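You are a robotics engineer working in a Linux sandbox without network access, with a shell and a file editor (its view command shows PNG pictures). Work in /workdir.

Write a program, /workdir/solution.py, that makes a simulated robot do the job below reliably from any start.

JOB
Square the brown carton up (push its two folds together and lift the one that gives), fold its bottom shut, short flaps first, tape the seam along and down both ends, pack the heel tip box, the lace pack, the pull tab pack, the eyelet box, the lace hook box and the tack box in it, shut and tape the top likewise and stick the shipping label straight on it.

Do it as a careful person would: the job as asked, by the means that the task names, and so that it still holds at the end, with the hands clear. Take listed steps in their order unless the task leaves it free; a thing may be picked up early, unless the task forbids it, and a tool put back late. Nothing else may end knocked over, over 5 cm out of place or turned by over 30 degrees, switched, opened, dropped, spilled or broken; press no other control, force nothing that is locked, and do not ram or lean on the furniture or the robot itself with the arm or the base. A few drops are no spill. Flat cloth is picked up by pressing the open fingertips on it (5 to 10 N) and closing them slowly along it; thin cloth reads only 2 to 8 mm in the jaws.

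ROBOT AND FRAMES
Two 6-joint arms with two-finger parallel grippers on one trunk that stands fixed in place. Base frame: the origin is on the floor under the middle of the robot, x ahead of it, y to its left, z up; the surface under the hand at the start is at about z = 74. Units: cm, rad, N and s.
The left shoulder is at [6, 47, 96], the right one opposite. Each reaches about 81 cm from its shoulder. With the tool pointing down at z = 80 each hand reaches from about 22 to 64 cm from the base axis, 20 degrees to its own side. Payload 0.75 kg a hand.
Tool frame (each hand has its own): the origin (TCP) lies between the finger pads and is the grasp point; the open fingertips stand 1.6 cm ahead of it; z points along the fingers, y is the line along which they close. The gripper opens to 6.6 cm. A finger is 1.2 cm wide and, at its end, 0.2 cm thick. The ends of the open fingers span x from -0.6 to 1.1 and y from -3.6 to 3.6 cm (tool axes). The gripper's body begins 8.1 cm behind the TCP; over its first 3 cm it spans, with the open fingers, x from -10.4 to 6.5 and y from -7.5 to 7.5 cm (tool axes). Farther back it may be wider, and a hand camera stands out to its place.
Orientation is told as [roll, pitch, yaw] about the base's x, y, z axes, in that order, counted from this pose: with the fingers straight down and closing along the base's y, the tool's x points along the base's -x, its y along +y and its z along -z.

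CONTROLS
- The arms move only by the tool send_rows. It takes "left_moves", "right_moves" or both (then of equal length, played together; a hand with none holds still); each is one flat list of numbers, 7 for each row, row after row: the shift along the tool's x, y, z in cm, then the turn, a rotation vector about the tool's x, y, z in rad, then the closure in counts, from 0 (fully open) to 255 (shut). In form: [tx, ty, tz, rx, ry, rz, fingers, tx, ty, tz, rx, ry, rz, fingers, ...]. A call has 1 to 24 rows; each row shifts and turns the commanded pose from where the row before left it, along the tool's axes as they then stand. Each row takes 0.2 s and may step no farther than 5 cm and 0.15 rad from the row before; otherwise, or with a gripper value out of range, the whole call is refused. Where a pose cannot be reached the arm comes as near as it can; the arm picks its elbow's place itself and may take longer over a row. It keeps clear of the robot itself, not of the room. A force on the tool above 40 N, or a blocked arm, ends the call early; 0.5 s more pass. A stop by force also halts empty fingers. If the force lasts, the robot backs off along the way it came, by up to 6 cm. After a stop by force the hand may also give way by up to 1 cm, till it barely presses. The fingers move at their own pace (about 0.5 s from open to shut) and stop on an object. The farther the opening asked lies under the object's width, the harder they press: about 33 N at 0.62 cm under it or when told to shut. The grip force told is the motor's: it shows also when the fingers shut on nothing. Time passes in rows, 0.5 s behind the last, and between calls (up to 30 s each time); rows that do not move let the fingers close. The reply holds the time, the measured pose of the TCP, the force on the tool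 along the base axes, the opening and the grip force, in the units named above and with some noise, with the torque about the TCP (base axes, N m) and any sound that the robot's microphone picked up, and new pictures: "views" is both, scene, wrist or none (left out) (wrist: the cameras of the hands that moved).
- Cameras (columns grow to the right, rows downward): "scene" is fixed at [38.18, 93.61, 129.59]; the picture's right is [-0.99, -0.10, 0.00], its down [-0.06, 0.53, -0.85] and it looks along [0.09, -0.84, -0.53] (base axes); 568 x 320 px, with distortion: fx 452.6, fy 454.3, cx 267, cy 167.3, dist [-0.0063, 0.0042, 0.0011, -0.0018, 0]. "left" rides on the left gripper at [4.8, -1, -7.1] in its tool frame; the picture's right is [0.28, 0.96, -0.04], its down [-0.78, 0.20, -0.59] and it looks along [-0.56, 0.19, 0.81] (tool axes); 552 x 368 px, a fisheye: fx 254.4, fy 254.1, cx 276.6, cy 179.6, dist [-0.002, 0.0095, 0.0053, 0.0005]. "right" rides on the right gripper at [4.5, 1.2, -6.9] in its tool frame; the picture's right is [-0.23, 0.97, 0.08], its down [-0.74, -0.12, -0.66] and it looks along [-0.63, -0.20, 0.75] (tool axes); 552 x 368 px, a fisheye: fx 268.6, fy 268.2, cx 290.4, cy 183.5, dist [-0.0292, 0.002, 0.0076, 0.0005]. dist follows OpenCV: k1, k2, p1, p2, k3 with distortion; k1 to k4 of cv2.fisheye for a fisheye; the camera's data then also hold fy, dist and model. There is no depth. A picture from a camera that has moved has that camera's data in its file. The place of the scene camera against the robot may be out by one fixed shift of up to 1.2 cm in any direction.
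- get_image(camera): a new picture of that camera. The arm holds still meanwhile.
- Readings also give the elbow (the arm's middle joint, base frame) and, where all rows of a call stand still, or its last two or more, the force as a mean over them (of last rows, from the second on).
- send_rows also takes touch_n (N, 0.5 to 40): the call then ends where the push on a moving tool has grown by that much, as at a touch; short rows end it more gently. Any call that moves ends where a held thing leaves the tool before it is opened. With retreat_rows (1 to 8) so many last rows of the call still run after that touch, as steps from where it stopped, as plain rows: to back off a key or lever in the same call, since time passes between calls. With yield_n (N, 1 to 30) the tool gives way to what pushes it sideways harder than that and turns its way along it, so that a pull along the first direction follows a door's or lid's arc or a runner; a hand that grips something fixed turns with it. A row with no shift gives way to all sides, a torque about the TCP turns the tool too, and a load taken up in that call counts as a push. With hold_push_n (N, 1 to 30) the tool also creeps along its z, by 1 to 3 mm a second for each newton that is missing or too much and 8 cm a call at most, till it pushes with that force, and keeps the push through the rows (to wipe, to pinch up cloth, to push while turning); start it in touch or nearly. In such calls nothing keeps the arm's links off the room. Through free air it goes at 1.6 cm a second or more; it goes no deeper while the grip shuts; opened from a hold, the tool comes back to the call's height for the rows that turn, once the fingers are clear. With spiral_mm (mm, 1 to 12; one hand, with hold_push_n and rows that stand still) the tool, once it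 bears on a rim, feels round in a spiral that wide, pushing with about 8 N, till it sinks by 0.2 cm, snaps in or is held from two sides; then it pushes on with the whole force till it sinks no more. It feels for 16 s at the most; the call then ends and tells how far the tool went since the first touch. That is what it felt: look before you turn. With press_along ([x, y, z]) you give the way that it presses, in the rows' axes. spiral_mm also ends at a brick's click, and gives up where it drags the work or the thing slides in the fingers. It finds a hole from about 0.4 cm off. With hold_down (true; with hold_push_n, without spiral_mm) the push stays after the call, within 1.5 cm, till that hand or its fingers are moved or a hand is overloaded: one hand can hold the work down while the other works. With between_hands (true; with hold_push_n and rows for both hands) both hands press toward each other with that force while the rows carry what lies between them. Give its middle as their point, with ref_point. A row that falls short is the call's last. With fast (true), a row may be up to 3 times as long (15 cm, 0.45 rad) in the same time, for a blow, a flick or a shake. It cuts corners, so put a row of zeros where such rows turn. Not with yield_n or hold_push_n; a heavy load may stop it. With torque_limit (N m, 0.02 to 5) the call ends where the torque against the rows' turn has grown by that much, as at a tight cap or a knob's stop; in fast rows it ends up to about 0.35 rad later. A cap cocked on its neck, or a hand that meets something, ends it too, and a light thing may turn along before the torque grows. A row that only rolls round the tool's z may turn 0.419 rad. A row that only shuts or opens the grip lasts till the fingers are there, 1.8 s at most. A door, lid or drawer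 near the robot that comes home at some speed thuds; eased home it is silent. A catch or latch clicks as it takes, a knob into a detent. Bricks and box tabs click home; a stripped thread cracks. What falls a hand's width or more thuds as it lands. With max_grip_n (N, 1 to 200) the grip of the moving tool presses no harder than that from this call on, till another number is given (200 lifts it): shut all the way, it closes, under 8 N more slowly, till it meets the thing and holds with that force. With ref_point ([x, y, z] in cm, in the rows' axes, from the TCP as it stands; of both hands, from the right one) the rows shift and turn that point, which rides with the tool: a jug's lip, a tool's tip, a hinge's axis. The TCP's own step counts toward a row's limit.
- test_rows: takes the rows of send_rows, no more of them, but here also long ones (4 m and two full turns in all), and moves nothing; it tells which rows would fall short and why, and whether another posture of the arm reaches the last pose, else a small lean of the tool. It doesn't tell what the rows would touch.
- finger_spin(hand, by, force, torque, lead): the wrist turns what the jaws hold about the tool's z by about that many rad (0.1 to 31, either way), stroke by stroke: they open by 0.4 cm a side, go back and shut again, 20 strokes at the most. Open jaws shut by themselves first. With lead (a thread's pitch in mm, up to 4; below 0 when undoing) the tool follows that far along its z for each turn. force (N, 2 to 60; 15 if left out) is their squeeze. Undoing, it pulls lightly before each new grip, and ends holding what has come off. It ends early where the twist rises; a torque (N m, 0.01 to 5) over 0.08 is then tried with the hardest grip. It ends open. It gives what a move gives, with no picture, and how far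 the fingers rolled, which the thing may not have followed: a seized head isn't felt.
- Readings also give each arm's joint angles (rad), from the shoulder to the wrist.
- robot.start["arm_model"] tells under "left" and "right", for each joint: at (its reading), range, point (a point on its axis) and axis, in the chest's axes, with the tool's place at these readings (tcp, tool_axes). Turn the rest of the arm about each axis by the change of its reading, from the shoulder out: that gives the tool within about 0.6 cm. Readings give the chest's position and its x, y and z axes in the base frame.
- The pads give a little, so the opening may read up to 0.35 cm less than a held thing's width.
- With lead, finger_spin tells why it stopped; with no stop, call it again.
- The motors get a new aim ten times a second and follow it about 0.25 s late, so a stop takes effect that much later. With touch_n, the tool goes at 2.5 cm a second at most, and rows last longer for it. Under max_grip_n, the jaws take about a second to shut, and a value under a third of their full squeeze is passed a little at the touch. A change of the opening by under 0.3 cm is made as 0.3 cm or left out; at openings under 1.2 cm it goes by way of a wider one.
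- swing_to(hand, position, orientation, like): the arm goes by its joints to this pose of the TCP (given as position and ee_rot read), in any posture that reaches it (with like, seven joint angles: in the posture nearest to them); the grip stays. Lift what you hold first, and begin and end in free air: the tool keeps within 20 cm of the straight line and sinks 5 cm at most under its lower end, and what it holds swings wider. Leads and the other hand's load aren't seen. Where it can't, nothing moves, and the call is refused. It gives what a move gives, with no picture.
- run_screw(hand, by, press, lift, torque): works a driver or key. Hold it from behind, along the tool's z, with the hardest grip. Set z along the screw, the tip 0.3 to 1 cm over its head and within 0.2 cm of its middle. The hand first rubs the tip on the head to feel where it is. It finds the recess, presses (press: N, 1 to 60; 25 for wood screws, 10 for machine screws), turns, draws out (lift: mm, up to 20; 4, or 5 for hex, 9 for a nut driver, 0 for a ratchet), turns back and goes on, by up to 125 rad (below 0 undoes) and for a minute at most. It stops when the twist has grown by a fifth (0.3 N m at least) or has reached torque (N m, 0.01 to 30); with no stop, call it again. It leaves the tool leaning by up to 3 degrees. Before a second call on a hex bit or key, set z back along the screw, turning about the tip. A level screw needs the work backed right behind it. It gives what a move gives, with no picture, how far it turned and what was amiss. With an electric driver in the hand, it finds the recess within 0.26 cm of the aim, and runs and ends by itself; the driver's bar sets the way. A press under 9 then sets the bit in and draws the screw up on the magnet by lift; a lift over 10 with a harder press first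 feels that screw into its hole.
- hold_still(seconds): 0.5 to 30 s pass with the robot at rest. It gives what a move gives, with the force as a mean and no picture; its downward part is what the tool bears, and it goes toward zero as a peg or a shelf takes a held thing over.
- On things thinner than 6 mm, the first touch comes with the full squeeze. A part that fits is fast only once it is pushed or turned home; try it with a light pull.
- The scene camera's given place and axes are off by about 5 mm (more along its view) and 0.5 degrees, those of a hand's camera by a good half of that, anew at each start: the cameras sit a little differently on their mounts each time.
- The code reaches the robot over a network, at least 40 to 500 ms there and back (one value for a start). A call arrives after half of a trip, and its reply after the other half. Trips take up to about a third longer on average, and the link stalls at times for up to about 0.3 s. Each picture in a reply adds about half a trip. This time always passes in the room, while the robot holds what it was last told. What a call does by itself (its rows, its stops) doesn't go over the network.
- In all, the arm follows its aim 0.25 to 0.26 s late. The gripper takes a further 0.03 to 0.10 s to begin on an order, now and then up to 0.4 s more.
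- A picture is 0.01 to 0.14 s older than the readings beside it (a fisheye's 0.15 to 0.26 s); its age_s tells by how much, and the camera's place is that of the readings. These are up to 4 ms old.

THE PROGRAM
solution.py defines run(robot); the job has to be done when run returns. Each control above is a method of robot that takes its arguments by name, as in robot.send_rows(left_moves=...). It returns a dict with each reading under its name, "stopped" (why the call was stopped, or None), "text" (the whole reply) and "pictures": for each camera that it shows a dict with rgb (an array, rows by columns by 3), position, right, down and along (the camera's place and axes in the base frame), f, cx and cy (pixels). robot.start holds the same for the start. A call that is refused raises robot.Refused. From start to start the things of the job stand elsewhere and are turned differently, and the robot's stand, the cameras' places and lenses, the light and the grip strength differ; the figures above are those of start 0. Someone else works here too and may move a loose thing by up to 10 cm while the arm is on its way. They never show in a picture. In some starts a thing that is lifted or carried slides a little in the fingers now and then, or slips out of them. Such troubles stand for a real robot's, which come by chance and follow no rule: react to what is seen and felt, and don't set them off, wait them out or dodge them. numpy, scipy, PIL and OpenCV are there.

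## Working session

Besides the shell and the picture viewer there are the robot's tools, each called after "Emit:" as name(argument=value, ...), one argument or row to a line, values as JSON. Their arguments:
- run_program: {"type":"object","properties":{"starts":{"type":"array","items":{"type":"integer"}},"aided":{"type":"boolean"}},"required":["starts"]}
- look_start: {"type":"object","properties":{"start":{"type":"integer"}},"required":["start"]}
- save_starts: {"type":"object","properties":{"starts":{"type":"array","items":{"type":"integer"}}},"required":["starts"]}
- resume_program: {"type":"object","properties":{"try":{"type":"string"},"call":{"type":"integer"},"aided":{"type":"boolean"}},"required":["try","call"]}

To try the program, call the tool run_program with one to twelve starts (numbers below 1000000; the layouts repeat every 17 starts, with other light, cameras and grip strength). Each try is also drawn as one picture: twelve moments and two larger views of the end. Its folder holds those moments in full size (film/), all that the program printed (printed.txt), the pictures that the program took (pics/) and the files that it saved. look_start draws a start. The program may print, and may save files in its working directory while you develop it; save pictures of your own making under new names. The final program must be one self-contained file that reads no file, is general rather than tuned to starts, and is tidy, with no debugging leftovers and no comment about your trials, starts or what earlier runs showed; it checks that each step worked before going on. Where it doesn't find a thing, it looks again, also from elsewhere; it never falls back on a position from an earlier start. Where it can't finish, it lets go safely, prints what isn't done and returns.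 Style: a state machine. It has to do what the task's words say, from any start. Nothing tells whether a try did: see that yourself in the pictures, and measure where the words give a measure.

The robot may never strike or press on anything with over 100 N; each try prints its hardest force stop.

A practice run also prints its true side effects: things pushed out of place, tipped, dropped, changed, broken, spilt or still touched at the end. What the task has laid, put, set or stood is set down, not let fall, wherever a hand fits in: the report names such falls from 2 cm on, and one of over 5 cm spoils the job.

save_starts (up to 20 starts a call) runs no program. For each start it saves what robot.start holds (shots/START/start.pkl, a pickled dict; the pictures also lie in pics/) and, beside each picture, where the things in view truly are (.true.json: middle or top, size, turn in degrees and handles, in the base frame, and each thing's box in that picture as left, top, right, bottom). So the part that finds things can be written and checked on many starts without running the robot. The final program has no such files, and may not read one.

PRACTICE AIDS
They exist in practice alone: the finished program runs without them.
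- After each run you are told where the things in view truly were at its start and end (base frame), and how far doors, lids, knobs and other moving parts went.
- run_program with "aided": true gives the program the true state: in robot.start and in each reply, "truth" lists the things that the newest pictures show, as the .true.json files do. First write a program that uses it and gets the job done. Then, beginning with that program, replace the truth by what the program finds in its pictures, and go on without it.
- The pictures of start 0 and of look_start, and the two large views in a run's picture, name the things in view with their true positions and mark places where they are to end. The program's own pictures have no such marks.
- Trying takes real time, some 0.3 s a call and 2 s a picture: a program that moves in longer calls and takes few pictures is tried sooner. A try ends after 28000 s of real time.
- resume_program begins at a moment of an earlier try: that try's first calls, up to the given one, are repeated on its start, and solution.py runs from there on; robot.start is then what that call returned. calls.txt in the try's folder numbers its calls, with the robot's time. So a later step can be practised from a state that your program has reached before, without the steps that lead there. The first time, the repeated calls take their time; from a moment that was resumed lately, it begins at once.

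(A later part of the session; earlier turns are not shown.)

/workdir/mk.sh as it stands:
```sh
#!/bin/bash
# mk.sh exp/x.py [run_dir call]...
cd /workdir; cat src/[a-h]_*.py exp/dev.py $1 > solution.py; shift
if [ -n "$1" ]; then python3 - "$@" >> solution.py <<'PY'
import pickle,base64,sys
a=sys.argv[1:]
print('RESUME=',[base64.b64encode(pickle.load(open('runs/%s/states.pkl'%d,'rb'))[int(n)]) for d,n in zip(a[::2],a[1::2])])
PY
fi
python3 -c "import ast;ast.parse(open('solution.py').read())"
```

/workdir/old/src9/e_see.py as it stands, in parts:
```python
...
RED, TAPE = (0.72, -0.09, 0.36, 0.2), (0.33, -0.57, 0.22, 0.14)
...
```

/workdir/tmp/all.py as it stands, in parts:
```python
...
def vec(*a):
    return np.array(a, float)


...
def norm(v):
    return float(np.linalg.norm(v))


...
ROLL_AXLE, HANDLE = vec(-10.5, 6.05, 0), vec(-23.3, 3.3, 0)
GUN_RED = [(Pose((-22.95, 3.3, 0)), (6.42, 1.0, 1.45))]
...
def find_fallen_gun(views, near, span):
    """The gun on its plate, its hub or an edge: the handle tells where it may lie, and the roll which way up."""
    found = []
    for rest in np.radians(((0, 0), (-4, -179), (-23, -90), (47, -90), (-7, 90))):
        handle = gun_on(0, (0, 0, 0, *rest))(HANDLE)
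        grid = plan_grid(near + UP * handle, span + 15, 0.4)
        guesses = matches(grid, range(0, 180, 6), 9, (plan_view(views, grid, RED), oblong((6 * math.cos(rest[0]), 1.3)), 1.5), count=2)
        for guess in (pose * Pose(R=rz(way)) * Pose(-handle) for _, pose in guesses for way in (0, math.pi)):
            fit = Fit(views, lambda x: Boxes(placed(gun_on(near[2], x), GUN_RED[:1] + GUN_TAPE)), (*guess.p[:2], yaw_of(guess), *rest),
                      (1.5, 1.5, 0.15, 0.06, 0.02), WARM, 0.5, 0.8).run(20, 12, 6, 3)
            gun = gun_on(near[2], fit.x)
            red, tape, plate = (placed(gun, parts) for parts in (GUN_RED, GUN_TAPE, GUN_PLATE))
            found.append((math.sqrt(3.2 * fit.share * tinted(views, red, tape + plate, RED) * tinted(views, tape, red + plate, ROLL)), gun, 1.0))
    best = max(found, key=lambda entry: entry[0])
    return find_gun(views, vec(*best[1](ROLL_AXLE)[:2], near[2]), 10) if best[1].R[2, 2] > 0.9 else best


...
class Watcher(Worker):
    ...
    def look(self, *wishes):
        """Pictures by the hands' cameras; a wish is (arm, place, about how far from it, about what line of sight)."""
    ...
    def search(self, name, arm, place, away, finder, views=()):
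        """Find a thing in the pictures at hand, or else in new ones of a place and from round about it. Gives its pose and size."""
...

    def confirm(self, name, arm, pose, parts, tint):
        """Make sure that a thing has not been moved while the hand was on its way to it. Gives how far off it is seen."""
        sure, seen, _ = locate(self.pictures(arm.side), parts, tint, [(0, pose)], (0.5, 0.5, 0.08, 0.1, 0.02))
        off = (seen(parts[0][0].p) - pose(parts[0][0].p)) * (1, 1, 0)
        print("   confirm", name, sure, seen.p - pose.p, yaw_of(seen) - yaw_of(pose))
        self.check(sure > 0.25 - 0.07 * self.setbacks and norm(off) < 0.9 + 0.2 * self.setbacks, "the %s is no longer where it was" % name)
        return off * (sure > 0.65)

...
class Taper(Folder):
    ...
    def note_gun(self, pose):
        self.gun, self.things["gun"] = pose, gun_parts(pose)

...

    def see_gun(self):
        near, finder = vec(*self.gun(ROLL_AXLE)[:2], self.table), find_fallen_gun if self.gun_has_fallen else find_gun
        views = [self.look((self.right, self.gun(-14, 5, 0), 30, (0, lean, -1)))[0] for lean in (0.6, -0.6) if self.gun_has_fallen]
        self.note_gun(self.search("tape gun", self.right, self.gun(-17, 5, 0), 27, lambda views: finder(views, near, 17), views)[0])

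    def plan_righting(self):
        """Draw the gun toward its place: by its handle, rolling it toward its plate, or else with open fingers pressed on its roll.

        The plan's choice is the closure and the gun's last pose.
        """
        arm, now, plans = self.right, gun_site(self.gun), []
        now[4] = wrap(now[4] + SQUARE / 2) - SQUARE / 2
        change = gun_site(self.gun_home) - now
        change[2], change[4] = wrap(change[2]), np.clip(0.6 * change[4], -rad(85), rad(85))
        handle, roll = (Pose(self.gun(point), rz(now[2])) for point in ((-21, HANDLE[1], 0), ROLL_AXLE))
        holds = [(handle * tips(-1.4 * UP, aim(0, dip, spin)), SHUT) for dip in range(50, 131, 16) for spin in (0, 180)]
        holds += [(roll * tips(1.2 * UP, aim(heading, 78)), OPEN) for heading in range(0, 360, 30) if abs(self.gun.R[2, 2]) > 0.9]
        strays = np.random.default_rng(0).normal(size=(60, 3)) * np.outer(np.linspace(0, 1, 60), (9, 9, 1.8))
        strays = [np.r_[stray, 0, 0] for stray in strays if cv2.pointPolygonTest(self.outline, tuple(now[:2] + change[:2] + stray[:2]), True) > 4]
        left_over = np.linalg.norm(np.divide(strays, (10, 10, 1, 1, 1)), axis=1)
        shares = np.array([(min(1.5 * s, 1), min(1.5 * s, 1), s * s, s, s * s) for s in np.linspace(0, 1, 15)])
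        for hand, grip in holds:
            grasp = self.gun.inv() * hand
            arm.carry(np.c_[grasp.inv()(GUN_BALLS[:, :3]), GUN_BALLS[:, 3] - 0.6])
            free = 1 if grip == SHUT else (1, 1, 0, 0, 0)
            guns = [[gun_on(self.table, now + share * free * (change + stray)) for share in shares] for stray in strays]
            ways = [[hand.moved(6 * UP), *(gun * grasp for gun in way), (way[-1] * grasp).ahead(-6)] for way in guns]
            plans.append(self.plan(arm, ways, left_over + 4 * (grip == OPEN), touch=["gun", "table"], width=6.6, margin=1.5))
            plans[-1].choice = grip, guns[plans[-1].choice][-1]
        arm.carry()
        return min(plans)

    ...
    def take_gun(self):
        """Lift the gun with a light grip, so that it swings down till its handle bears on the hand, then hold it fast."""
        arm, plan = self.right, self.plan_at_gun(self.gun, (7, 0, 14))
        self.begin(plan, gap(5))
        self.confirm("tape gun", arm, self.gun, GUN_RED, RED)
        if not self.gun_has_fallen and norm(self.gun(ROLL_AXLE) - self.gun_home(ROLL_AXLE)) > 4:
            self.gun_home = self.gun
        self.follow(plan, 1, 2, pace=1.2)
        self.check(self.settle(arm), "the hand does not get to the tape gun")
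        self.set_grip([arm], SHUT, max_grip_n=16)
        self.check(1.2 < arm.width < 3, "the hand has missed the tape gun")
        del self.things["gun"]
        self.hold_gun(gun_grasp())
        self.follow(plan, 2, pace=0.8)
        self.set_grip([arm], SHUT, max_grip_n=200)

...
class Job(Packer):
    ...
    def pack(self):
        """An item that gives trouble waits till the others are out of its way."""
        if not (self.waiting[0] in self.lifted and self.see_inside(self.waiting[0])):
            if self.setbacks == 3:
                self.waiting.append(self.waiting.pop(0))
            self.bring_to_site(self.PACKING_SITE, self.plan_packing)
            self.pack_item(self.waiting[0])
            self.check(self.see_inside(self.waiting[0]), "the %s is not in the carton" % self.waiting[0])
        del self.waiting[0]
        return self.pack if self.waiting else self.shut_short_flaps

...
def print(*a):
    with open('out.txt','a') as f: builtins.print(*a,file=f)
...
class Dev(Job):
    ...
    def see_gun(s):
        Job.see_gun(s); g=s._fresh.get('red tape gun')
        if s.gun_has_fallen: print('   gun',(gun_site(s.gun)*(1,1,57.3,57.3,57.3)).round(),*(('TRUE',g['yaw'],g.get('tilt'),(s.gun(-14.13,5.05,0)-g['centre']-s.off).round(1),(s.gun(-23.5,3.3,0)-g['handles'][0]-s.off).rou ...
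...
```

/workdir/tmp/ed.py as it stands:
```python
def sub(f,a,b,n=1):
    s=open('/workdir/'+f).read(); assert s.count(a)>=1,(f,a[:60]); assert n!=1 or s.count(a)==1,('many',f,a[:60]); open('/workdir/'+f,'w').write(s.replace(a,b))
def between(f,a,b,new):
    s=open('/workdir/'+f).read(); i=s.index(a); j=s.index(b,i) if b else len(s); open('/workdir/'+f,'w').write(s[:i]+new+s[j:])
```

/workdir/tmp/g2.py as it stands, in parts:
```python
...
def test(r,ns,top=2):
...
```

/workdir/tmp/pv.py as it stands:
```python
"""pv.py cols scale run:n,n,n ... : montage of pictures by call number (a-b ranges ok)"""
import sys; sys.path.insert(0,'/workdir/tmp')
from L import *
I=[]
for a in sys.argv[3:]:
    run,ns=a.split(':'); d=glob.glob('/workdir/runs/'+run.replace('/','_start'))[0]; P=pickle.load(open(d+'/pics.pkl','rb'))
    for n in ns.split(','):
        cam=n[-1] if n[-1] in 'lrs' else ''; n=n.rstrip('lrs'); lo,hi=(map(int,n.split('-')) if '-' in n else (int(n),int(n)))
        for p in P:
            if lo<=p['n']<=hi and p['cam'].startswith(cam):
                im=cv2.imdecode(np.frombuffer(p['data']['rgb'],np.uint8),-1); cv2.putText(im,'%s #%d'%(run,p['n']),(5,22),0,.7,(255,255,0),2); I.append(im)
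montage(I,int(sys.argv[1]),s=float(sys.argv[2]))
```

```bash
cd /workdir && cat tmp/g2.py; cat tmp/ed.py; cat exp/dg.py; grep -n "" runs/097_start14/out.txt | sed -n 18,50p | cut -c1-220
```

```text
from L import *
import L,time
src=open('/workdir/src/e_see.py').read(); i=src.index('def find_fallen_gun'); j=src.index('    best = max(found')
exec(src[i:j].replace('gun, 1.0))','gun, (fit.share,tinted(views, red, tape + plate, RED),tinted(views, tape, red + plate, ROLL))))')+'    return sorted(found,key=lambda e:-e[0])',L.__dict__)
def test(r,ns,top=2):
    P=[p for p in pickle.load(open('/workdir/runs/%s/pics.pkl'%r,'rb')) if p['n'] in ns]
    V=[view_of(p) for p in P]
    for v in V: v.hide(dec(P[0]['carton']).boxes())
    t=[t for p in P for t in p['truth'] if 'gun' in t['name']][0]
    F=L.find_fallen_gun(V,vec(*t['centre'][:2],P[0]['table']),17)
    print(r,ns,t['yaw'],t.get('tilt'),'err',F[0][1](-14.13,5.05,0)-t['centre']-P[0]['off'],F[0][1](-23.5,3.3,0)-t['handles'][0]-P[0]['off'])
    for s,g,x in F[:top]: print('    %.2f'%s,np.round(x,2),(gun_site(g)*(1,1,57.3,57.3,57.3)).round())
    return V,F
if __name__=='__main__':
    for r,ns in (('089_start219',(187,189)),('083_start12',(173,177)),('095_start12',(185,)),('089_start219',(167,169))): test(r,ns)
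def sub(f,a,b,n=1):
    s=open('/workdir/'+f).read(); assert s.count(a)>=1,(f,a[:60]); assert n!=1 or s.count(a)==1,('many',f,a[:60]); open('/workdir/'+f,'w').write(s.replace(a,b))
def between(f,a,b,new):
    s=open('/workdir/'+f).read(); i=s.index(a); j=s.index(b,i) if b else len(s); open('/workdir/'+f,'w').write(s[:i]+new+s[j:])
def main(d):
    d.survey(); d.take_stock()
    rng=np.random.default_rng(int(d.table*1e4)); arm=d.right
    for k in range(4):
        d.state='tape'; d.snap(); print('== round',k,'#%d'%d.robot.n)
        for d.setbacks in range(1,5):
            try:
                d.ready_gun(); break
            except Setback as e:
                d.report(d.tape,e); d.let_go()
        else: return
        d.setbacks=0
        if k==3: return
        d.take_gun()
        if k==2:
            d.see_grasp(); g=d.grasp; arm.carry(); p=d.plan_at_gun(d.gun_home,(22,0)); d.hold_gun(g)
            d.travel({arm:p.angles[arm][0]},pace=2.5)
        else:
            d.go({arm:[arm.goal.moved(UP*rng.uniform(-3,4))]})
        d.move({arm:[(None,gap(2.6)),None,None]},max_grip_n=3)
        d.move({arm:[(None,gap(3.2)),None,None]}); d.wait(2)
        d.move({arm:[(arm.goal.moved(UP*3),SHUT),None,None]},max_grip_n=200)
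        d.let_go()
18:   gun [ 51. -33.   1.   0.   0.] TRUE -14.0 0 [ 0.5 -1.  -0.1] [ 0.6 -3.5 -0.1]
19:   #82 begin take_gun cost 1.8 choice 60 ['r']
20:   confirm tape gun 0.2692307692307692 [-0.15 -0.08 -0.01] -0.0011546651775155709
21:   TXT 86 stopped in row 6 (right hand): the force on the tool passed its limit at 40 N
22:   TXT 88 stopped in row 2 (right hand): the force on the tool passed its limit at 42 N
23:   TXT 90 stopped in row 2 (right hand): the force on the tool passed its limit at 43 N
24:FAIL Setback('stopped in row 2 (right hand): the force on the tool passed its limit at 43 N (the readings are from after the stop); the commanded pose is now the measured one') [('main', 2513), ('take_gun', 1823), ('f
25:END #91 t219 real215
```

```bash
cd /workdir && grep -n "" runs/097_start2/out.txt | tail -22 | cut -c1-200
```

```text
46:!! #154 tape the tape gun is not to be found [('see_gun', 2432), ('see_gun', 1768), ('search', 1355)]
47:   #154 at l tip[ 39.2  10.6 124.1] e[-0.   -0.08 -0.1 ] F[-16.   8. -15.] w6.6
48:   #154 at r tip[ 44.8 -33.8  98.8] e[ 0.09  0.05 -0.08] F[2. 0. 6.] w6.6
49:   search tape gun 0.40582301758778316 [ 36.22 -29.79  78.73]
50:   search tape gun 0.35368959077699524 [ 36.3  -29.66  78.84]
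51:   search tape gun 0.3228933102657532 [ 36.27 -29.66  78.7 ]
52:   search tape gun 0.3135537096760182 [ 36.15 -29.67  78.81]
53:   search tape gun 0.2780477142978107 [ 36.1  -29.71  78.7 ]
54:   search tape gun 0.2522511797717603 [ 36.23 -29.71  79.26]
55:!! #172 tape the tape gun is not to be found [('see_gun', 2432), ('see_gun', 1768), ('search', 1355)]
56:   #172 at l tip[ 39.6  12.9 127.9] e[ 0.13 -0.09 -0.08] F[-18.   8. -18.] w6.6
57:   #172 at r tip[ 44.9 -33.8  98.8] e[ 0.17 -0.   -0.  ] F[4. 2. 6.] w6.6
58:   search tape gun 0.3990591569185044 [ 36.2  -29.79  78.6 ]
59:   search tape gun 0.34797626337644283 [ 36.27 -29.66  78.95]
60:   search tape gun 0.3157493980282555 [ 36.3  -29.66  79.12]
61:   search tape gun 0.3016186045749271 [ 36.13 -29.67  78.71]
62:   search tape gun 0.279024342537224 [ 36.11 -29.74  78.65]
63:   search tape gun 0.25431420673767124 [ 36.16 -29.71  78.71]
64:!! #189 tape the tape gun is not to be found [('see_gun', 2432), ('see_gun', 1768), ('search', 1355)]
65:   #189 at l tip[ 39.6  12.9 127.9] e[ 0.13 -0.09 -0.08] F[-18.   8. -18.] w6.6
66:   #189 at r tip[ 44.9 -33.8  98.8] e[ 0.17  0.   -0.04] F[3. 2. 7.] w6.6
67:END #192 t581 real596
```

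```bash
cd /workdir && python3 - <<'E'
import pickle
for r in ('097_start2','097_start14'):
    P=pickle.load(open('runs/%s/pics.pkl'%r,'rb'))
    print(r,[(p['n'],p['cam']) for p in P if p['n']>(135 if r[-1]=='2' else 70)][:12])
E
python3 tmp/pv.py 2 1 097/2:137-142r 097/14:76-82r
```

```text
097_start2 [(136, 'right'), (142, 'right'), (144, 'right'), (146, 'right'), (148, 'right'), (150, 'right'), (152, 'right'), (154, 'right'), (160, 'right'), (162, 'right'), (164, 'right'), (166, 'right')]
097_start14 [(80, 'right'), (82, 'right'), (85, 'right')]
```

View /workdir/tmp/m.png

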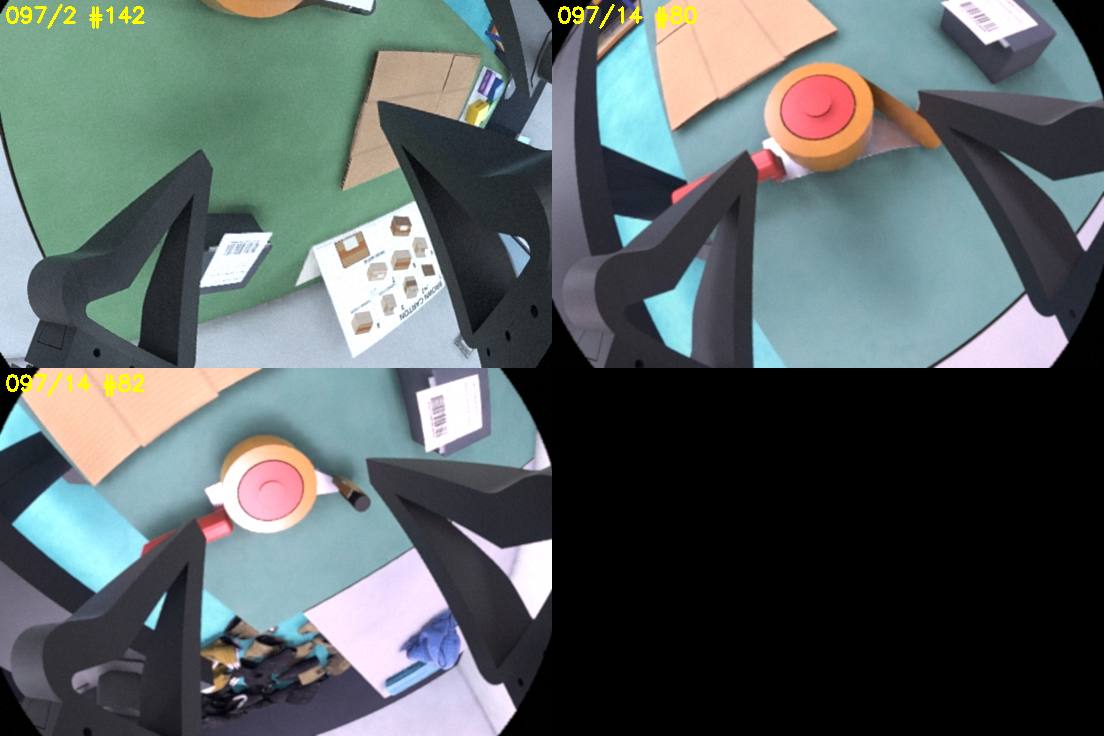

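```bash
cd /workdir && python3 tmp/pv.py 3 0.7 097/2:144-154r && cd tmp && python3 - <<'E'
from g2 import *
test('097_start14',(80,82),3)
test('097_start2',(142,144),3)
test('097_start2',(142,144,146,148),3)
E
```

```text
097_start14 (80, 82) -14.0 0 err [ 9.43 -0.84  0.04] [ 9.41 -1.87 -0.18]
    0.14 [0.15 0.21 0.21] [ 60. -34.  -8.  -1.   0.]
    0.11 [0.09 0.47 0.09] [  62.  -36.    3.   -1. -179.]
    0.07 [0.1  0.32 0.04] [ 61. -35.  -3.  -7.  90.]
097_start2 (142, 144) 65.0 174 err [ 0.04 -0.1   0.4 ] [ 0.29 -0.35  0.5 ]
    0.41 [0.33 0.32 0.48] [  38.  -42.   66.   -5. -179.]
    0.17 [0.17 0.16 0.33] [ 31. -45.  63.  -2.   0.]
    0.13 [0.18 0.18 0.17] [ 35. -38.  64.   0.   0.]
097_start2 (142, 144, 146, 148) 65.0 174 err [0.09 0.04 0.64] [ 0.32 -0.18  0.56]
    0.30 [0.19 0.43 0.34] [  38.  -42.   66.   -6. -179.]
    0.21 [0.12 0.39 0.3 ] [  38.  -39.   71.   -1. -180.]
    0.12 [0.23 0.27 0.07] [  23.  -69. -122.   -2.    0.]
```

View /workdir/tmp/m.png

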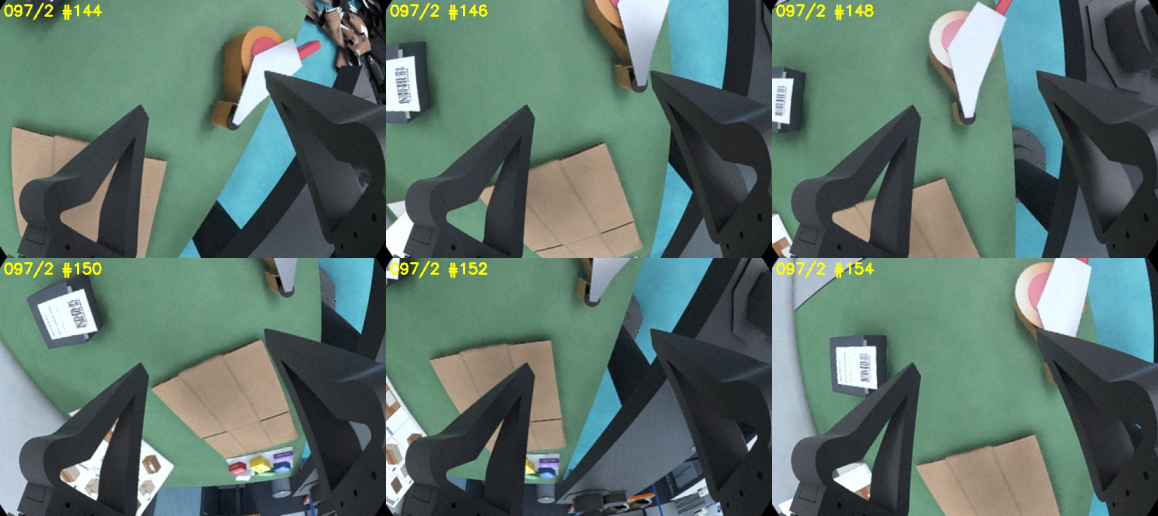

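```bash
cd /workdir && cat runs/0{8,9}*/out.txt | grep "confirm tape gun" | awk '{printf "%.1f\n",$4}' | sort | uniq -c; echo; cat runs/0{8,9}*/out.txt | grep "search tape gun" | awk '{printf "%.1f\n",$4}' | sort | uniq -c | tr '\n' ';'; echo; cat runs/0{8,9}*/out.txt | grep "confirm shipping" | awk '{printf "%.1f\n",$4}' | sort | uniq -c| tr '\n' ';'; grep -h "left the\|leaves\|slipped" runs/0{7,8,9}*/out.txt | grep TXT | cut -c1-120 | sed 's/TXT [0-9]*//' | sort | uniq -c | sort -rn | head -20
```

```text
      1 0.3
      1 0.4
      1 0.5
     18 0.6
     50 0.7
     20 0.8
     11 0.9

      2 0.0;     21 0.1;     11 0.2;     23 0.3;      7 0.4;      6 0.5;      3 0.6;      2 0.7;      8 0.8;    145 0.9;      3 1.0;
      3 0.7;      3 0.8;     22 0.9;      4     stopped in row 3 (left hand): the held thing left the tool
      2     stopped in row 18 (right hand): the held thing left the tool
      1     stopped in row 4 (right hand): the held thing left the tool
      1     stopped in row 21 (right hand): the held thing left the tool
      1     stopped in row 15 (right hand): the held thing left the tool
      1     stopped in row 11 (right hand): the held thing left the tool
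      1     stopped in row 10 (left hand): the held thing left the tool
      1     stopped in row 1 (left hand): the held thing left the tool
      1     stopped (left hand): the held thing left the tool
```

```bash
cd /workdir && python3 - <<'E'
import pickle,glob
for f in sorted(glob.glob('runs/0[5-9]*/calls.pkl')):
    try: C=pickle.load(open(f,'rb'))
    except Exception as e: continue
    for i,c in enumerate(C):
        if c[2] and 'left the tool' in c[2]:
            side='left' if '(left' in c[2] else 'right'
            print(f.split('/')[1],c[0],c[2][8:30],c[4],[ (round(x[3]-c[3],1),x[5][side][3]) for x in C[i-3:i+1]])
E
```

```text
Traceback (most recent call last):
  File "<stdin>", line 6, in <module>
TypeError: argument of type 'float' is not iterable
```

```bash
cd /workdir && python3 - <<'E'
import pickle,glob
for f in sorted(glob.glob('runs/0[5-9]*/calls.pkl')):
    try: C=pickle.load(open(f,'rb'))
    except Exception as e: continue
    for i,c in enumerate(C):
        if isinstance(c[2],str) and 'left the tool' in c[2]:
            side='left' if '(left' in c[2] else 'right'
            print(f.split('/')[1],c[0],c[2][8:30],c[4],[ (round(x[3]-c[3],1),x[5][side][3]) for x in C[i-3:i+1]])
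E
```

```text
077_start102 196 in row 18 (right hand) ['tape', 'take_gun', 'follow', 'go'] [(-8.0, 4.99), (-7.2, 4.99), (-5.0, 2.19), (0.0, 0.0)]
077_start102 275 in row 4 (right hand): ['begin', 'travel', 'arrives', 'go'] [(-6.1, 2.19), (-4.9, 2.19), (-2.1, 2.19), (0.0, 0.0)]
077_start102 388 in row 1 (left hand):  ['begin', 'travel', 'arrives', 'go'] [(-3.8, 5.59), (-2.6, 4.24), (-1.4, 4.28), (0.0, 0.0)]
077_start107 289 in row 3 (left hand):  ['pack', 'pack_item', 'follow', 'go'] [(-6.7, 5.78), (-4.0, 5.78), (-2.3, 4.26), (0.0, 1.2)]
083_start12 162 in row 21 (right hand) ['begin', 'begin', 'travel', 'arrives'] [(-15.9, 2.19), (-11.6, 2.19), (-5.8, 2.19), (0.0, 0.0)]
084_start124 291 in row 3 (left hand):  ['pack', 'pack_item', 'follow', 'go'] [(-7.3, 5.75), (-4.6, 5.75), (-2.8, 4.28), (0.0, 0.81)]
084_start124 292 (left hand): the held  ['pack_item', 'follow', 'go', 'move'] [(-5.5, 5.75), (-3.7, 4.28), (-0.9, 0.81), (0.0, 0.0)]
084_start124 318 in row 3 (left hand):  ['pack', 'pack_item', 'follow', 'go'] [(-5.1, 5.68), (-4.1, 5.68), (-2.1, 4.28), (0.0, 1.17)]
084_start124 363 in row 10 (left hand): ['begin', 'begin', 'travel', 'arrives'] [(-6.9, 5.77), (-5.3, 4.28), (-3.9, 4.28), (0.0, 0.41)]
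084_start133 162 in row 11 (right hand) ['tape', 'take_gun', 'follow', 'go'] [(-6.8, 4.95), (-5.9, 4.95), (-3.3, 2.19), (0.0, 0.0)]
089_start214 304 in row 3 (left hand):  ['pack', 'pack_item', 'follow', 'go'] [(-5.6, 5.3), (-3.4, 5.3), (-2.1, 3.98), (0.0, 0.7)]
089_start219 174 in row 18 (right hand) ['tape', 'take_gun', 'follow', 'go'] [(-9.2, 4.97), (-8.2, 4.97), (-5.6, 2.3), (0.0, 0.0)]
097_start3 96 in row 15 (right hand) ['main', 'take_gun', 'follow', 'go'] [(-8.1, 4.96), (-7.2, 4.96), (-4.6, 2.21), (0.0, 0.0)]
```

```bash
cd /workdir && cat > tmp/e1.py <<'E'
from ed import *
between('src/h_job.py','    def see_gun(self):','    def plan_righting','''    def see_gun(self):
        """Find the gun, and look once more if it is not where the camera was aimed."""
        finder = find_fallen_gun if self.gun_has_fallen else find_gun
        for _ in range(3):
            aimed, near = self.gun(-17, 5, 0), vec(*self.gun(ROLL_AXLE)[:2], self.table)
            views = [self.look((self.right, aimed, 30, (0, lean, -1)))[0] for lean in (0.6, -0.6) if self.gun_has_fallen]
            self.note_gun(self.search("tape gun", self.right, aimed, 27, lambda views: finder(views, near, 17), views)[0])
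            if norm(self.gun(-17, 5, 0) - aimed) < 4:
                return

''')
sub('src/e_see.py','math.sqrt(3.2 * fit.share','math.sqrt(4.4 * fit.share')
sub('src/h_job.py','self.setbacks == 3','self.setbacks >= 3')
sub('src/f_work.py','def confirm(self, name, arm, pose, parts, tint):','def confirm(self, name, arm, pose, parts, tint, needed=0.25):')
sub('src/f_work.py','sure > 0.25 - 0.07 * self.setbacks','sure > needed - 0.07 * self.setbacks')
sub('src/h_job.py','self.confirm("tape gun", arm, self.gun, GUN_RED, RED)','self.confirm("tape gun", arm, self.gun, GUN_RED, RED, 0.42)')
E
python3 tmp/e1.py && ./mk.sh exp/all.py
```

```text
(no output)
```

Emit:
run_program(
  starts=[306,307,308,309,310,311,312,313,314,315,316,317],
  aided=true,
)

```text
start 306: the program ran to its end; ended at 1242 s after 529 calls; force stops 0; side effects: none; picture: runs/098_start306/film.png
truly, at the start (base frame, cm): brown carton middle [41.6, 9.6, 74.2], turned -88.0 degrees; heel tip box middle [66.9, 41.7, 76.5], turned 143.0 degrees; brown carton inside top [37.1, 9.4, 82.9], turned -88.0 degrees; lace pack middle [59.5, 33.4, 75.9], turned 64.0 degrees; pull tab pack middle [72.6, 34.2, 75.8], turned 44.0 degrees; eyelet box middle [52.0, 36.4, 76.2], turned 74.0 degrees; lace hook box middle [63.9, 26.4, 76.2], turned 145.0 degrees; tack box middle [59.4, 44.3, 76.1], turned 78.0 degrees; shipping label middle [61.9, -42.9, 81.6], turned -89.0 degrees; brown carton back bottom flap middle [32.7, -7.7, 75.2], turned to 0.0 degrees (shut 90.0, open 0.0); brown carton back wall middle [42.1, -7.4, 75.2], turned to 178.0 degrees (shut 90.0, open 0.0); brown carton front bottom flap middle [32.2, 9.3, 74.2], turned to 0.0 degrees (shut 90.0, open 0.0);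 brown carton left bottom flap middle [32.5, 12.8, 74.9], turned to 0.0 degrees (shut 90.0, open 0.0); brown carton left wall middle [41.5, 13.1, 74.9], turned to 2.0 degrees (shut 90.0, open 0.0); brown carton left top flap middle [50.5, 13.4, 74.9], turned to 0.0 degrees (shut 90.0, open 0.0); brown carton back top flap middle [51.5, -7.1, 75.2], turned to 0.0 degrees (shut 90.0, open 0.0)
truly, at the end (base frame, cm): brown carton middle [44.7, 3.3, 79.3], turned -33.0 degrees; shipping label middle [38.0, -7.0, 84.5], turned -123.0 degrees; red tape gun middle [39.6, -33.7, 76.9], turned -7.0 degrees; label feeder middle [64.5, -42.8, 77.8], turned -89.0 degrees; brown carton back wall middle [35.5, -11.5, 79.3], turned to 91.0 degrees (shut 90.0, open 0.0); brown carton back top flap middle [37.8, -7.8, 84.3], turned to 90.1 degrees (shut 90.0, open 0.0); brown carton right top flap middle [46.7, -8.4, 84.0], turned to 90.0 degrees (shut 90.0, open 0.0); spares board middle [62.6, 35.7, 74.3], turned -132.0 degrees; brown carton right wall middle [50.3, -10.7, 79.3], turned to 89.1 degrees (shut 90.0, open 0.0)
truly, parts that move: brown carton back bottom flap turns from 90 (shut) to 0 (open) degrees: 0 at the start, 0 to 90.3 on the way, 90 at the end; brown carton back wall turns from 90 (shut) to 0 (open) degrees: 178 at the start, 46.9 to 178 on the way, 91 at the end; brown carton front bottom flap turns from 90 (shut) to 0 (open) degrees: 0 at the start, -1.3 to 90.3 on the way, 90 at the end; brown carton left bottom flap turns from 90 (shut) to 0 (open) degrees: 0 at the start, -0.5 to 141.2 on the way, 89.7 at the end; brown carton left wall turns from 90 (shut) to 0 (open) degrees: 2 at the start, 2 to 96 on the way, 89 at the end; brown carton left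 top flap turns from 90 (shut) to 0 (open) degrees: 0 at the start, 0 to 119.7 on the way, 90 at the end; brown carton back top flap turns from 90 (shut) to 0 (open) degrees: 0 at the start, -0.1 to 90.4 on the way, 90.1 at the end; brown carton right wall turns from 90 (shut) to 0 (open) degrees: 2 at the start, 2 to 133.1 on the way, 89.1 at the end

start 307: the program ran to its end; ended at 1331 s after 514 calls; force stops 1, the hardest at 44 N; side effects: none; picture: runs/098_start307/film.png
truly, at the start (base frame, cm): brown carton middle [43.6, 16.4, 74.9], turned -77.0 degrees; heel tip box middle [27.8, 41.4, 77.2], turned 5.0 degrees; brown carton inside top [39.2, 15.4, 83.6], turned -77.0 degrees; lace pack middle [24.3, 47.4, 76.5], turned 6.0 degrees; pull tab pack middle [37.9, 46.7, 76.4], turned 49.0 degrees; eyelet box middle [41.0, 39.3, 76.9], turned 146.0 degrees; lace hook box middle [32.9, 53.5, 76.9], turned -70.0 degrees; tack box middle [32.1, 34.1, 76.8], turned 155.0 degrees; shipping label middle [73.1, -24.3, 82.3], turned -78.0 degrees; spares board middle [32.5, 44.2, 75.0], turned 30.0 degrees; brown carton back bottom flap middle [38.2, -2.3, 75.9], turned to 0.0 degrees (shut 90.0, open 0.0); brown carton right bottom flap middle [39.3, -5.6, 75.2], turned to -0.0 degrees (shut 90.0, open 0.0); brown carton front bottom flap middle [34.4, 14.3, 74.9], turned to 0.0 degrees (shut 90.0, open 0.0); brown carton left bottom flap middle [34.1, 17.8, 75.6], turned to 0.0 degrees (shut 90.0, open 0.0); brown carton back wall middle [47.3, -0.2, 75.9], turned to 178.0 degrees (shut 90.0, open 0.0); brown carton left wall middle [42.8, 19.8, 75.6], turned to 2.0 degrees (shut 90.0, open 0.0)
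truly, at the end (base frame, cm): brown carton middle [44.0, 7.4, 80.0], turned -29.0 degrees; shipping label middle [38.2, -3.6, 85.3], turned -120.0 degrees; spares board middle [32.5, 44.2, 75.0], turned 30.0 degrees; red tape gun middle [48.5, -23.0, 77.7], turned 39.0 degrees; brown carton back wall middle [35.9, -7.9, 80.0], turned to 91.1 degrees (shut 90.0, open 0.0); brown carton back top flap middle [38.0, -4.2, 85.1], turned to 90.2 degrees (shut 90.0, open 0.0); brown carton left top flap middle [33.1, 3.6, 84.7], turned to 90.0 degrees (shut 90.0, open 0.0); brown carton front top flap middle [41.9, 3.6, 85.1], turned to 90.2 degrees (shut 90.0, open 0.0); brown carton right top flap middle [46.8, -4.1, 84.7], turned to 90.0 degrees (shut 90.0, open 0.0); brown carton left wall middle [29.3, 5.6, 80.0], turned to 88.9 degrees (shut 90.0, open 0.0)
truly, parts that move: brown carton back bottom flap turns from 90 (shut) to 0 (open) degrees: 0 at the start, 0 to 90.3 on the way, 90 at the end; brown carton right bottom flap turns from 90 (shut) to 0 (open) degrees: -0 at the start, -0 to 143.5 on the way, 89.7 at the end; brown carton front bottom flap turns from 90 (shut) to 0 (open) degrees: 0 at the start, 0 to 90.3 on the way, 90 at the end; brown carton left bottom flap turns from 90 (shut) to 0 (open) degrees: 0 at the start, -0.6 to 140.7 on the way, 89.7 at the end; brown carton back wall turns from 90 (shut) to 0 (open) degrees: 178 at the start, 46.2 to 178 on the way, 91.1 at the end; brown carton left wall turns from 90 (shut) to 0 (open) degrees: 2 at the start, 2 to 97.4 on the way, 88.9 at the end; brown carton left top flap turns from 90 (shut) to 0 (open) degrees: 0 at the start, 0 to 118.2 on the way, 90 at the end; brown carton front top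 flap turns from 90 (shut) to 0 (open) degrees: 0 at the start, -1.7 to 90.3 on the way, 90.2 at the end

start 308: the program ran to its end; ended at 1328 s after 546 calls; force stops 0; side effects: none; picture: runs/098_start308/film.png
truly, at the start (base frame, cm): brown carton middle [41.2, 12.5, 74.2], turned -68.0 degrees; heel tip box middle [36.1, 32.2, 76.4], turned -55.0 degrees; brown carton inside top [37.1, 10.8, 82.9], turned -68.0 degrees; lace pack middle [32.8, 41.7, 75.8], turned -18.0 degrees; pull tab pack middle [27.5, 29.2, 75.7], turned 12.0 degrees; eyelet box middle [26.4, 37.2, 76.1], turned 135.0 degrees; lace hook box middle [42.3, 42.5, 76.1], turned 169.0 degrees; tack box middle [44.7, 34.8, 76.0], turned 39.0 degrees; shipping label middle [71.9, -32.7, 81.6], turned -95.0 degrees; spares board middle [34.7, 36.5, 74.3], turned 104.0 degrees; brown carton front bottom flap middle [32.5, 9.0, 74.2], turned to 0.0 degrees (shut 90.0, open 0.0); brown carton left bottom flap middle [31.5, 12.4, 74.9], turned to 0.0 degrees (shut 90.0, open 0.0); brown carton back bottom flap middle [38.9, -6.8, 75.2], turned to 0.0 degrees (shut 90.0, open 0.0); brown carton left wall middle [39.9, 15.7, 74.9], turned to 2.0 degrees (shut 90.0, open 0.0); brown carton right bottom flap middle [40.6, -9.9, 74.5], turned to -0.0 degrees (shut 90.0, open 0.0); brown carton back wall middle [47.6, -3.2, 75.2], turned to 178.0 degrees (shut 90.0, open 0.0)
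truly, at the end (base frame, cm): brown carton middle [43.6, -1.7, 79.3], turned -32.0 degrees; shipping label middle [37.2, -12.7, 84.5], turned -122.0 degrees; spares board middle [34.7, 36.5, 74.3], turned 104.0 degrees; red tape gun middle [47.1, -34.4, 76.9], turned -9.0 degrees; brown carton back top flap middle [37.1, -12.9, 84.3], turned to 90.2 degrees (shut 90.0, open 0.0); brown carton back wall middle [34.8, -16.6, 79.3], turned to 91.4 degrees (shut 90.0, open 0.0); brown carton right top flap middle [45.8, -13.4, 84.0], turned to 90.0 degrees (shut 90.0, open 0.0); brown carton right wall middle [49.5, -15.6, 79.3], turned to 88.6 degrees (shut 90.0, open 0.0); brown carton back bottom flap middle [37.1, -12.9, 74.2], turned to 90.0 degrees (shut 90.0, open 0.0); brown carton front top flap middle [41.3, -5.3, 84.3], turned to 90.3 degrees (shut 90.0, open 0.0); brown carton left top flap middle [32.6, -4.9, 84.0], turned to 90.0 degrees (shut 90.0, open 0.0)
truly, parts that move: brown carton front bottom flap turns from 90 (shut) to 0 (open) degrees: 0 at the start, -1.6 to 90.3 on the way, 90 at the end; brown carton left bottom flap turns from 90 (shut) to 0 (open) degrees: 0 at the start, -0.6 to 141.6 on the way, 89.7 at the end; brown carton back bottom flap turns from 90 (shut) to 0 (open) degrees: 0 at the start, 0 to 90.3 on the way, 90 at the end; brown carton left wall turns from 90 (shut) to 0 (open) degrees: 2 at the start, 2 to 95.9 on the way, 88.6 at the end; brown carton right bottom flap turns from 90 (shut) to 0 (open) degrees: -0 at the start, -0 to 144.2 on the way, 89.7 at the end; brown carton back wall turns from 90 (shut) to 0 (open) degrees: 178 at the start, 46.6 to 178 on the way, 91.4 at the end; brown carton left top flap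 turns from 90 (shut) to 0 (open) degrees: 0 at the start, 0 to 118 on the way, 90 at the end; brown carton front top flap turns from 90 (shut) to 0 (open) degrees: 0 at the start, -0.7 to 90.3 on the way, 90.3 at the end

start 309: the program ran to its end; ended at 1296 s after 523 calls; force stops 0; side effects: none; picture: runs/098_start309/film.png
truly, at the start (base frame, cm): brown carton middle [44.0, 9.2, 74.8], turned -90.0 degrees; heel tip box middle [63.6, 41.4, 76.9], turned 78.0 degrees; brown carton inside top [39.5, 9.2, 83.5], turned -90.0 degrees; lace pack middle [52.8, 44.0, 76.5], turned -23.0 degrees; pull tab pack middle [61.1, 32.9, 76.3], turned -13.0 degrees; eyelet box middle [49.1, 34.4, 76.7], turned -102.0 degrees; lace hook box middle [52.0, 51.7, 76.7], turned -94.0 degrees; tack box middle [62.5, 50.8, 76.6], turned 62.0 degrees; shipping label middle [72.4, -27.4, 82.1], turned -101.0 degrees; brown carton back bottom flap middle [34.5, -7.8, 75.8], turned to 0.0 degrees (shut 90.0, open 0.0); brown carton front bottom flap middle [34.6, 9.2, 74.8], turned to 0.0 degrees (shut 90.0, open 0.0); brown carton back wall middle [43.9, -7.8, 75.8], turned to 178.0 degrees (shut 90.0, open 0.0); brown carton left bottom flap middle [35.0, 12.7, 75.5], turned to 0.0 degrees (shut 90.0, open 0.0); brown carton left wall middle [44.0, 12.7, 75.5], turned to 2.0 degrees (shut 90.0, open 0.0); brown carton back top flap middle [53.3, -7.9, 75.8], turned to 0.0 degrees (shut 90.0, open 0.0); brown carton front top flap middle [53.4, 9.1, 74.8], turned to 0.0 degrees (shut 90.0, open 0.0)
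truly, at the end (base frame, cm): brown carton middle [45.4, 4.1, 79.9], turned -28.0 degrees; shipping label middle [40.0, -7.1, 85.1], turned -118.0 degrees; red tape gun middle [49.2, -26.8, 77.5], turned -12.0 degrees; spares board middle [57.7, 42.3, 74.9], turned 174.0 degrees; brown carton back wall middle [37.7, -11.5, 79.9], turned to 91.8 degrees (shut 90.0, open 0.0); brown carton back top flap middle [39.8, -7.6, 84.9], turned to 90.1 degrees (shut 90.0, open 0.0); brown carton right wall middle [52.3, -9.3, 79.9], turned to 88.2 degrees (shut 90.0, open 0.0)
truly, parts that move: brown carton back bottom flap turns from 90 (shut) to 0 (open) degrees: 0 at the start, 0 to 90.3 on the way, 90 at the end; brown carton front bottom flap turns from 90 (shut) to 0 (open) degrees: 0 at the start, -0.5 to 90.3 on the way, 90 at the end; brown carton back wall turns from 90 (shut) to 0 (open) degrees: 178 at the start, 47.6 to 178 on the way, 91.8 at the end; brown carton left bottom flap turns from 90 (shut) to 0 (open) degrees: 0 at the start, -0.2 to 141.6 on the way, 89.7 at the end; brown carton left wall turns from 90 (shut) to 0 (open) degrees: 2 at the start, 2 to 132.4 on the way, 88.2 at the end; brown carton back top flap turns from 90 (shut) to 0 (open) degrees: 0 at the start, 0 to 90.5 on the way, 90.1 at the end; brown carton front top flap turns from 90 (shut) to 0 (open) degrees: 0 at the start, 0 to 90.3 on the way, 90.2 at the end; brown carton right wall turns from 90 (shut) to 0 (open) degrees: 2 at the start, 2 to 89.7 on the way, 88.2 at the end

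start 310: the program ran to its end; ended at 1313 s after 553 calls; force stops 0; side effects: none; picture: runs/098_start310/film.png
truly, at the start (base frame, cm): brown carton middle [50.0, 11.5, 74.9], turned -107.0 degrees; heel tip box middle [67.0, 30.0, 77.1], turned 53.0 degrees; brown carton inside top [45.8, 12.8, 83.6], turned -107.0 degrees; lace pack middle [65.6, 40.6, 76.6], turned -86.0 degrees; pull tab pack middle [58.7, 31.2, 76.4], turned 83.0 degrees; eyelet box middle [57.4, 41.4, 76.9], turned -148.0 degrees; lace hook box middle [72.4, 41.0, 76.9], turned 9.0 degrees; tack box middle [75.5, 29.5, 76.8], turned 78.0 degrees; shipping label middle [66.8, -41.3, 82.2], turned -96.0 degrees; brown carton back bottom flap middle [36.0, -1.9, 75.9], turned to 0.0 degrees (shut 90.0, open 0.0); brown carton right bottom flap middle [35.3, -5.4, 75.2], turned to -0.0 degrees (shut 90.0, open 0.0); brown carton back wall middle [44.9, -4.8, 75.9], turned to 178.0 degrees (shut 90.0, open 0.0); brown carton back top flap middle [53.9, -7.6, 75.9], turned to 0.0 degrees (shut 90.0, open 0.0); brown carton front bottom flap middle [41.1, 14.3, 74.9], turned to 0.0 degrees (shut 90.0, open 0.0); brown carton left bottom flap middle [42.5, 17.5, 75.6], turned to 0.0 degrees (shut 90.0, open 0.0); brown carton left wall middle [51.1, 14.8, 75.6], turned to 2.0 degrees (shut 90.0, open 0.0)
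truly, at the end (base frame, cm): brown carton middle [49.6, 1.0, 80.0], turned -32.0 degrees; shipping label middle [43.1, -9.6, 85.2], turned -122.0 degrees; red tape gun middle [44.6, -33.9, 77.6], turned 31.0 degrees; brown carton back wall middle [40.8, -14.0, 80.0], turned to 91.4 degrees (shut 90.0, open 0.0); brown carton back top flap middle [43.1, -10.3, 85.0], turned to 90.2 degrees (shut 90.0, open 0.0); brown carton right top flap middle [51.8, -10.7, 84.6], turned to 90.0 degrees (shut 90.0, open 0.0); label feeder middle [69.4, -41.5, 78.5], turned -96.0 degrees; spares board middle [66.3, 35.6, 75.0], turned 97.0 degrees; brown carton right wall middle [55.5, -12.9, 80.0], turned to 88.6 degrees (shut 90.0, open 0.0); brown carton left top flap middle [38.5, -2.3, 84.6], turned to 90.0 degrees (shut 90.0, open 0.0)
truly, parts that move: brown carton back bottom flap turns from 90 (shut) to 0 (open) degrees: 0 at the start, 0 to 90.3 on the way, 90 at the end; brown carton right bottom flap turns from 90 (shut) to 0 (open) degrees: -0 at the start, -0 to 140.3 on the way, 89.7 at the end; brown carton back wall turns from 90 (shut) to 0 (open) degrees: 178 at the start, 48 to 178 on the way, 91.4 at the end; brown carton back top flap turns from 90 (shut) to 0 (open) degrees: 0 at the start, 0 to 90.5 on the way, 90.2 at the end; brown carton front bottom flap turns from 90 (shut) to 0 (open) degrees: 0 at the start, -2.5 to 90.3 on the way, 90 at the end; brown carton left bottom flap turns from 90 (shut) to 0 (open) degrees: 0 at the start, -0.1 to 145.4 on the way, 89.7 at the end; brown carton left wall turns from 90 (shut) to 0 (open) degrees: 2 at the start, 2 to 132 on the way, 88.6 at the end; brown carton right top flap turns from 90 (shut) to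 0 (open) degrees: -0 at the start, -0 to 119.3 on the way, 90 at the end

start 311: the program ran to its end; ended at 1440 s after 603 calls; force stops 0; side effects: none; picture: runs/098_start311/film.png
truly, at the start (base frame, cm): brown carton middle [42.7, 4.2, 74.4], turned -98.0 degrees; heel tip box middle [54.4, 40.7, 76.5], turned 25.0 degrees; brown carton inside top [38.3, 4.8, 83.1], turned -98.0 degrees; lace pack middle [43.9, 37.4, 76.0], turned -160.0 degrees; pull tab pack middle [56.5, 33.0, 75.9], turned 22.0 degrees; eyelet box middle [52.6, 47.8, 76.2], turned 138.0 degrees; lace hook box middle [44.2, 30.0, 76.2], turned -51.0 degrees; tack box middle [41.1, 43.5, 76.2], turned -111.0 degrees; shipping label middle [76.8, -35.8, 81.7], turned -56.0 degrees; brown carton front bottom flap middle [33.4, 5.5, 74.4], turned to 0.0 degrees (shut 90.0, open 0.0); brown carton left bottom flap middle [34.3, 9.0, 75.1], turned to 0.0 degrees (shut 90.0, open 0.0); brown carton left wall middle [43.2, 7.7, 75.1], turned to 2.0 degrees (shut 90.0, open 0.0); brown carton back bottom flap middle [31.0, -11.3, 75.4], turned to 0.0 degrees (shut 90.0, open 0.0); brown carton back wall middle [40.3, -12.6, 75.4], turned to 178.0 degrees (shut 90.0, open 0.0); brown carton front top flap middle [52.0, 2.9, 74.4], turned to 0.0 degrees (shut 90.0, open 0.0); brown carton left top flap middle [52.1, 6.4, 75.1], turned to 0.0 degrees (shut 90.0, open 0.0)
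truly, at the end (base frame, cm): brown carton middle [44.5, -1.4, 79.5], turned -30.0 degrees; shipping label middle [38.3, -12.1, 84.7], turned -119.0 degrees; spares board middle [48.4, 38.0, 74.5], turned -160.0 degrees; red tape gun middle [53.4, -35.6, 77.1], turned 44.0 degrees; brown carton back top flap middle [38.5, -13.0, 84.5], turned to 90.1 degrees (shut 90.0, open 0.0); brown carton back wall middle [36.4, -16.8, 79.5], turned to 92.0 degrees (shut 90.0, open 0.0); brown carton right top flap middle [47.2, -13.1, 84.1], turned to 90.0 degrees (shut 90.0, open 0.0); brown carton right wall middle [51.0, -15.2, 79.5], turned to 88.0 degrees (shut 90.0, open 0.0); brown carton left top flap middle [33.7, -5.0, 84.1], turned to 90.0 degrees (shut 90.0, open 0.0); brown carton front top flap middle [42.4, -5.2, 84.5], turned to 90.2 degrees (shut 90.0, open 0.0)
truly, parts that move: brown carton front bottom flap turns from 90 (shut) to 0 (open) degrees: 0 at the start, -1.7 to 90.3 on the way, 90 at the end; brown carton left bottom flap turns from 90 (shut) to 0 (open) degrees: 0 at the start, -0.9 to 142 on the way, 89.8 at the end; brown carton left wall turns from 90 (shut) to 0 (open) degrees: 2 at the start, 2 to 131.6 on the way, 88 at the end; brown carton back bottom flap turns from 90 (shut) to 0 (open) degrees: 0 at the start, 0 to 90.3 on the way, 90 at the end; brown carton back wall turns from 90 (shut) to 0 (open) degrees: 178 at the start, 48.4 to 178 on the way, 92 at the end; brown carton front top flap turns from 90 (shut) to 0 (open) degrees: 0 at the start, 0 to 90.3 on the way, 90.2 at the end; brown carton left top flap turns from 90 (shut) to 0 (open) degrees: 0 at the start, 0 to 119.7 on the way, 90 at the end; brown carton right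 wall turns from 90 (shut) to 0 (open) degrees: 2 at the start, 2 to 90.1 on the way, 88 at the end

start 312: the program ran to its end; ended at 1212 s after 530 calls; force stops 0; side effects: none; picture: runs/098_start312/film.png
truly, at the start (base frame, cm): brown carton middle [34.5, 18.2, 73.8], turned -72.0 degrees; heel tip box middle [35.0, 46.7, 75.9], turned -81.0 degrees; brown carton inside top [30.3, 16.8, 82.5], turned -72.0 degrees; lace pack middle [43.7, 48.0, 75.6], turned -6.0 degrees; pull tab pack middle [33.4, 55.6, 75.4], turned -150.0 degrees; eyelet box middle [45.6, 57.7, 75.6], turned 49.0 degrees; lace hook box middle [45.3, 40.2, 75.6], turned 60.0 degrees; tack box middle [35.0, 39.5, 75.6], turned -3.0 degrees; shipping label middle [64.0, -24.4, 81.2], turned -61.0 degrees; brown carton back bottom flap middle [30.7, -0.8, 74.8], turned to 0.0 degrees (shut 90.0, open 0.0); brown carton right bottom flap middle [32.2, -4.1, 74.1], turned to -0.0 degrees (shut 90.0, open 0.0); brown carton back wall middle [39.7, 2.0, 74.8], turned to 178.0 degrees (shut 90.0, open 0.0); spares board middle [39.6, 48.1, 74.0], turned -1.0 degrees; brown carton front bottom flap middle [25.6, 15.3, 73.8], turned to 0.0 degrees (shut 90.0, open 0.0); brown carton left bottom flap middle [24.9, 18.8, 74.5], turned to 0.0 degrees (shut 90.0, open 0.0); brown carton back top flap middle [48.6, 4.9, 74.8], turned to 0.0 degrees (shut 90.0, open 0.0)
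truly, at the end (base frame, cm): brown carton middle [47.9, 6.8, 78.9], turned -28.0 degrees; shipping label middle [42.0, -4.4, 84.1], turned -117.0 degrees; spares board middle [39.6, 48.1, 74.0], turned -1.0 degrees; red tape gun middle [38.9, -30.3, 76.6], turned 77.0 degrees; brown carton back wall middle [39.9, -8.7, 78.9], turned to 90.5 degrees (shut 90.0, open 0.0); brown carton back top flap middle [41.9, -4.8, 83.9], turned to 90.2 degrees (shut 90.0, open 0.0); label feeder middle [66.3, -23.1, 77.4], turned -61.0 degrees; brown carton left top flap middle [36.9, 2.7, 83.6], turned to 90.0 degrees (shut 90.0, open 0.0)
truly, parts that move: brown carton back bottom flap turns from 90 (shut) to 0 (open) degrees: 0 at the start, 0 to 90.3 on the way, 90 at the end; brown carton right bottom flap turns from 90 (shut) to 0 (open) degrees: -0 at the start, -0 to 140.7 on the way, 89.7 at the end; brown carton back wall turns from 90 (shut) to 0 (open) degrees: 178 at the start, 47.5 to 178 on the way, 90.5 at the end; brown carton front bottom flap turns from 90 (shut) to 0 (open) degrees: 0 at the start, -0.7 to 90.3 on the way, 90 at the end; brown carton left bottom flap turns from 90 (shut) to 0 (open) degrees: 0 at the start, -0.3 to 139.7 on the way, 89.7 at the end; brown carton back top flap turns from 90 (shut) to 0 (open) degrees: 0 at the start, -5.3 to 90.6 on the way, 90.2 at the end; brown carton left top flap turns from 90 (shut) to 0 (open) degrees: 0 at the start, 0 to 121 on the way, 90 at the end; brown carton left wall turns from 90 (shut) to 0 (open) degrees: 2 at the start, 2 to 132.5 on the way, 89.5 at the end

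start 313: the program ran to its end; ended at 1353 s after 575 calls; force stops 0; side effects: none; picture: runs/098_start313/film.png
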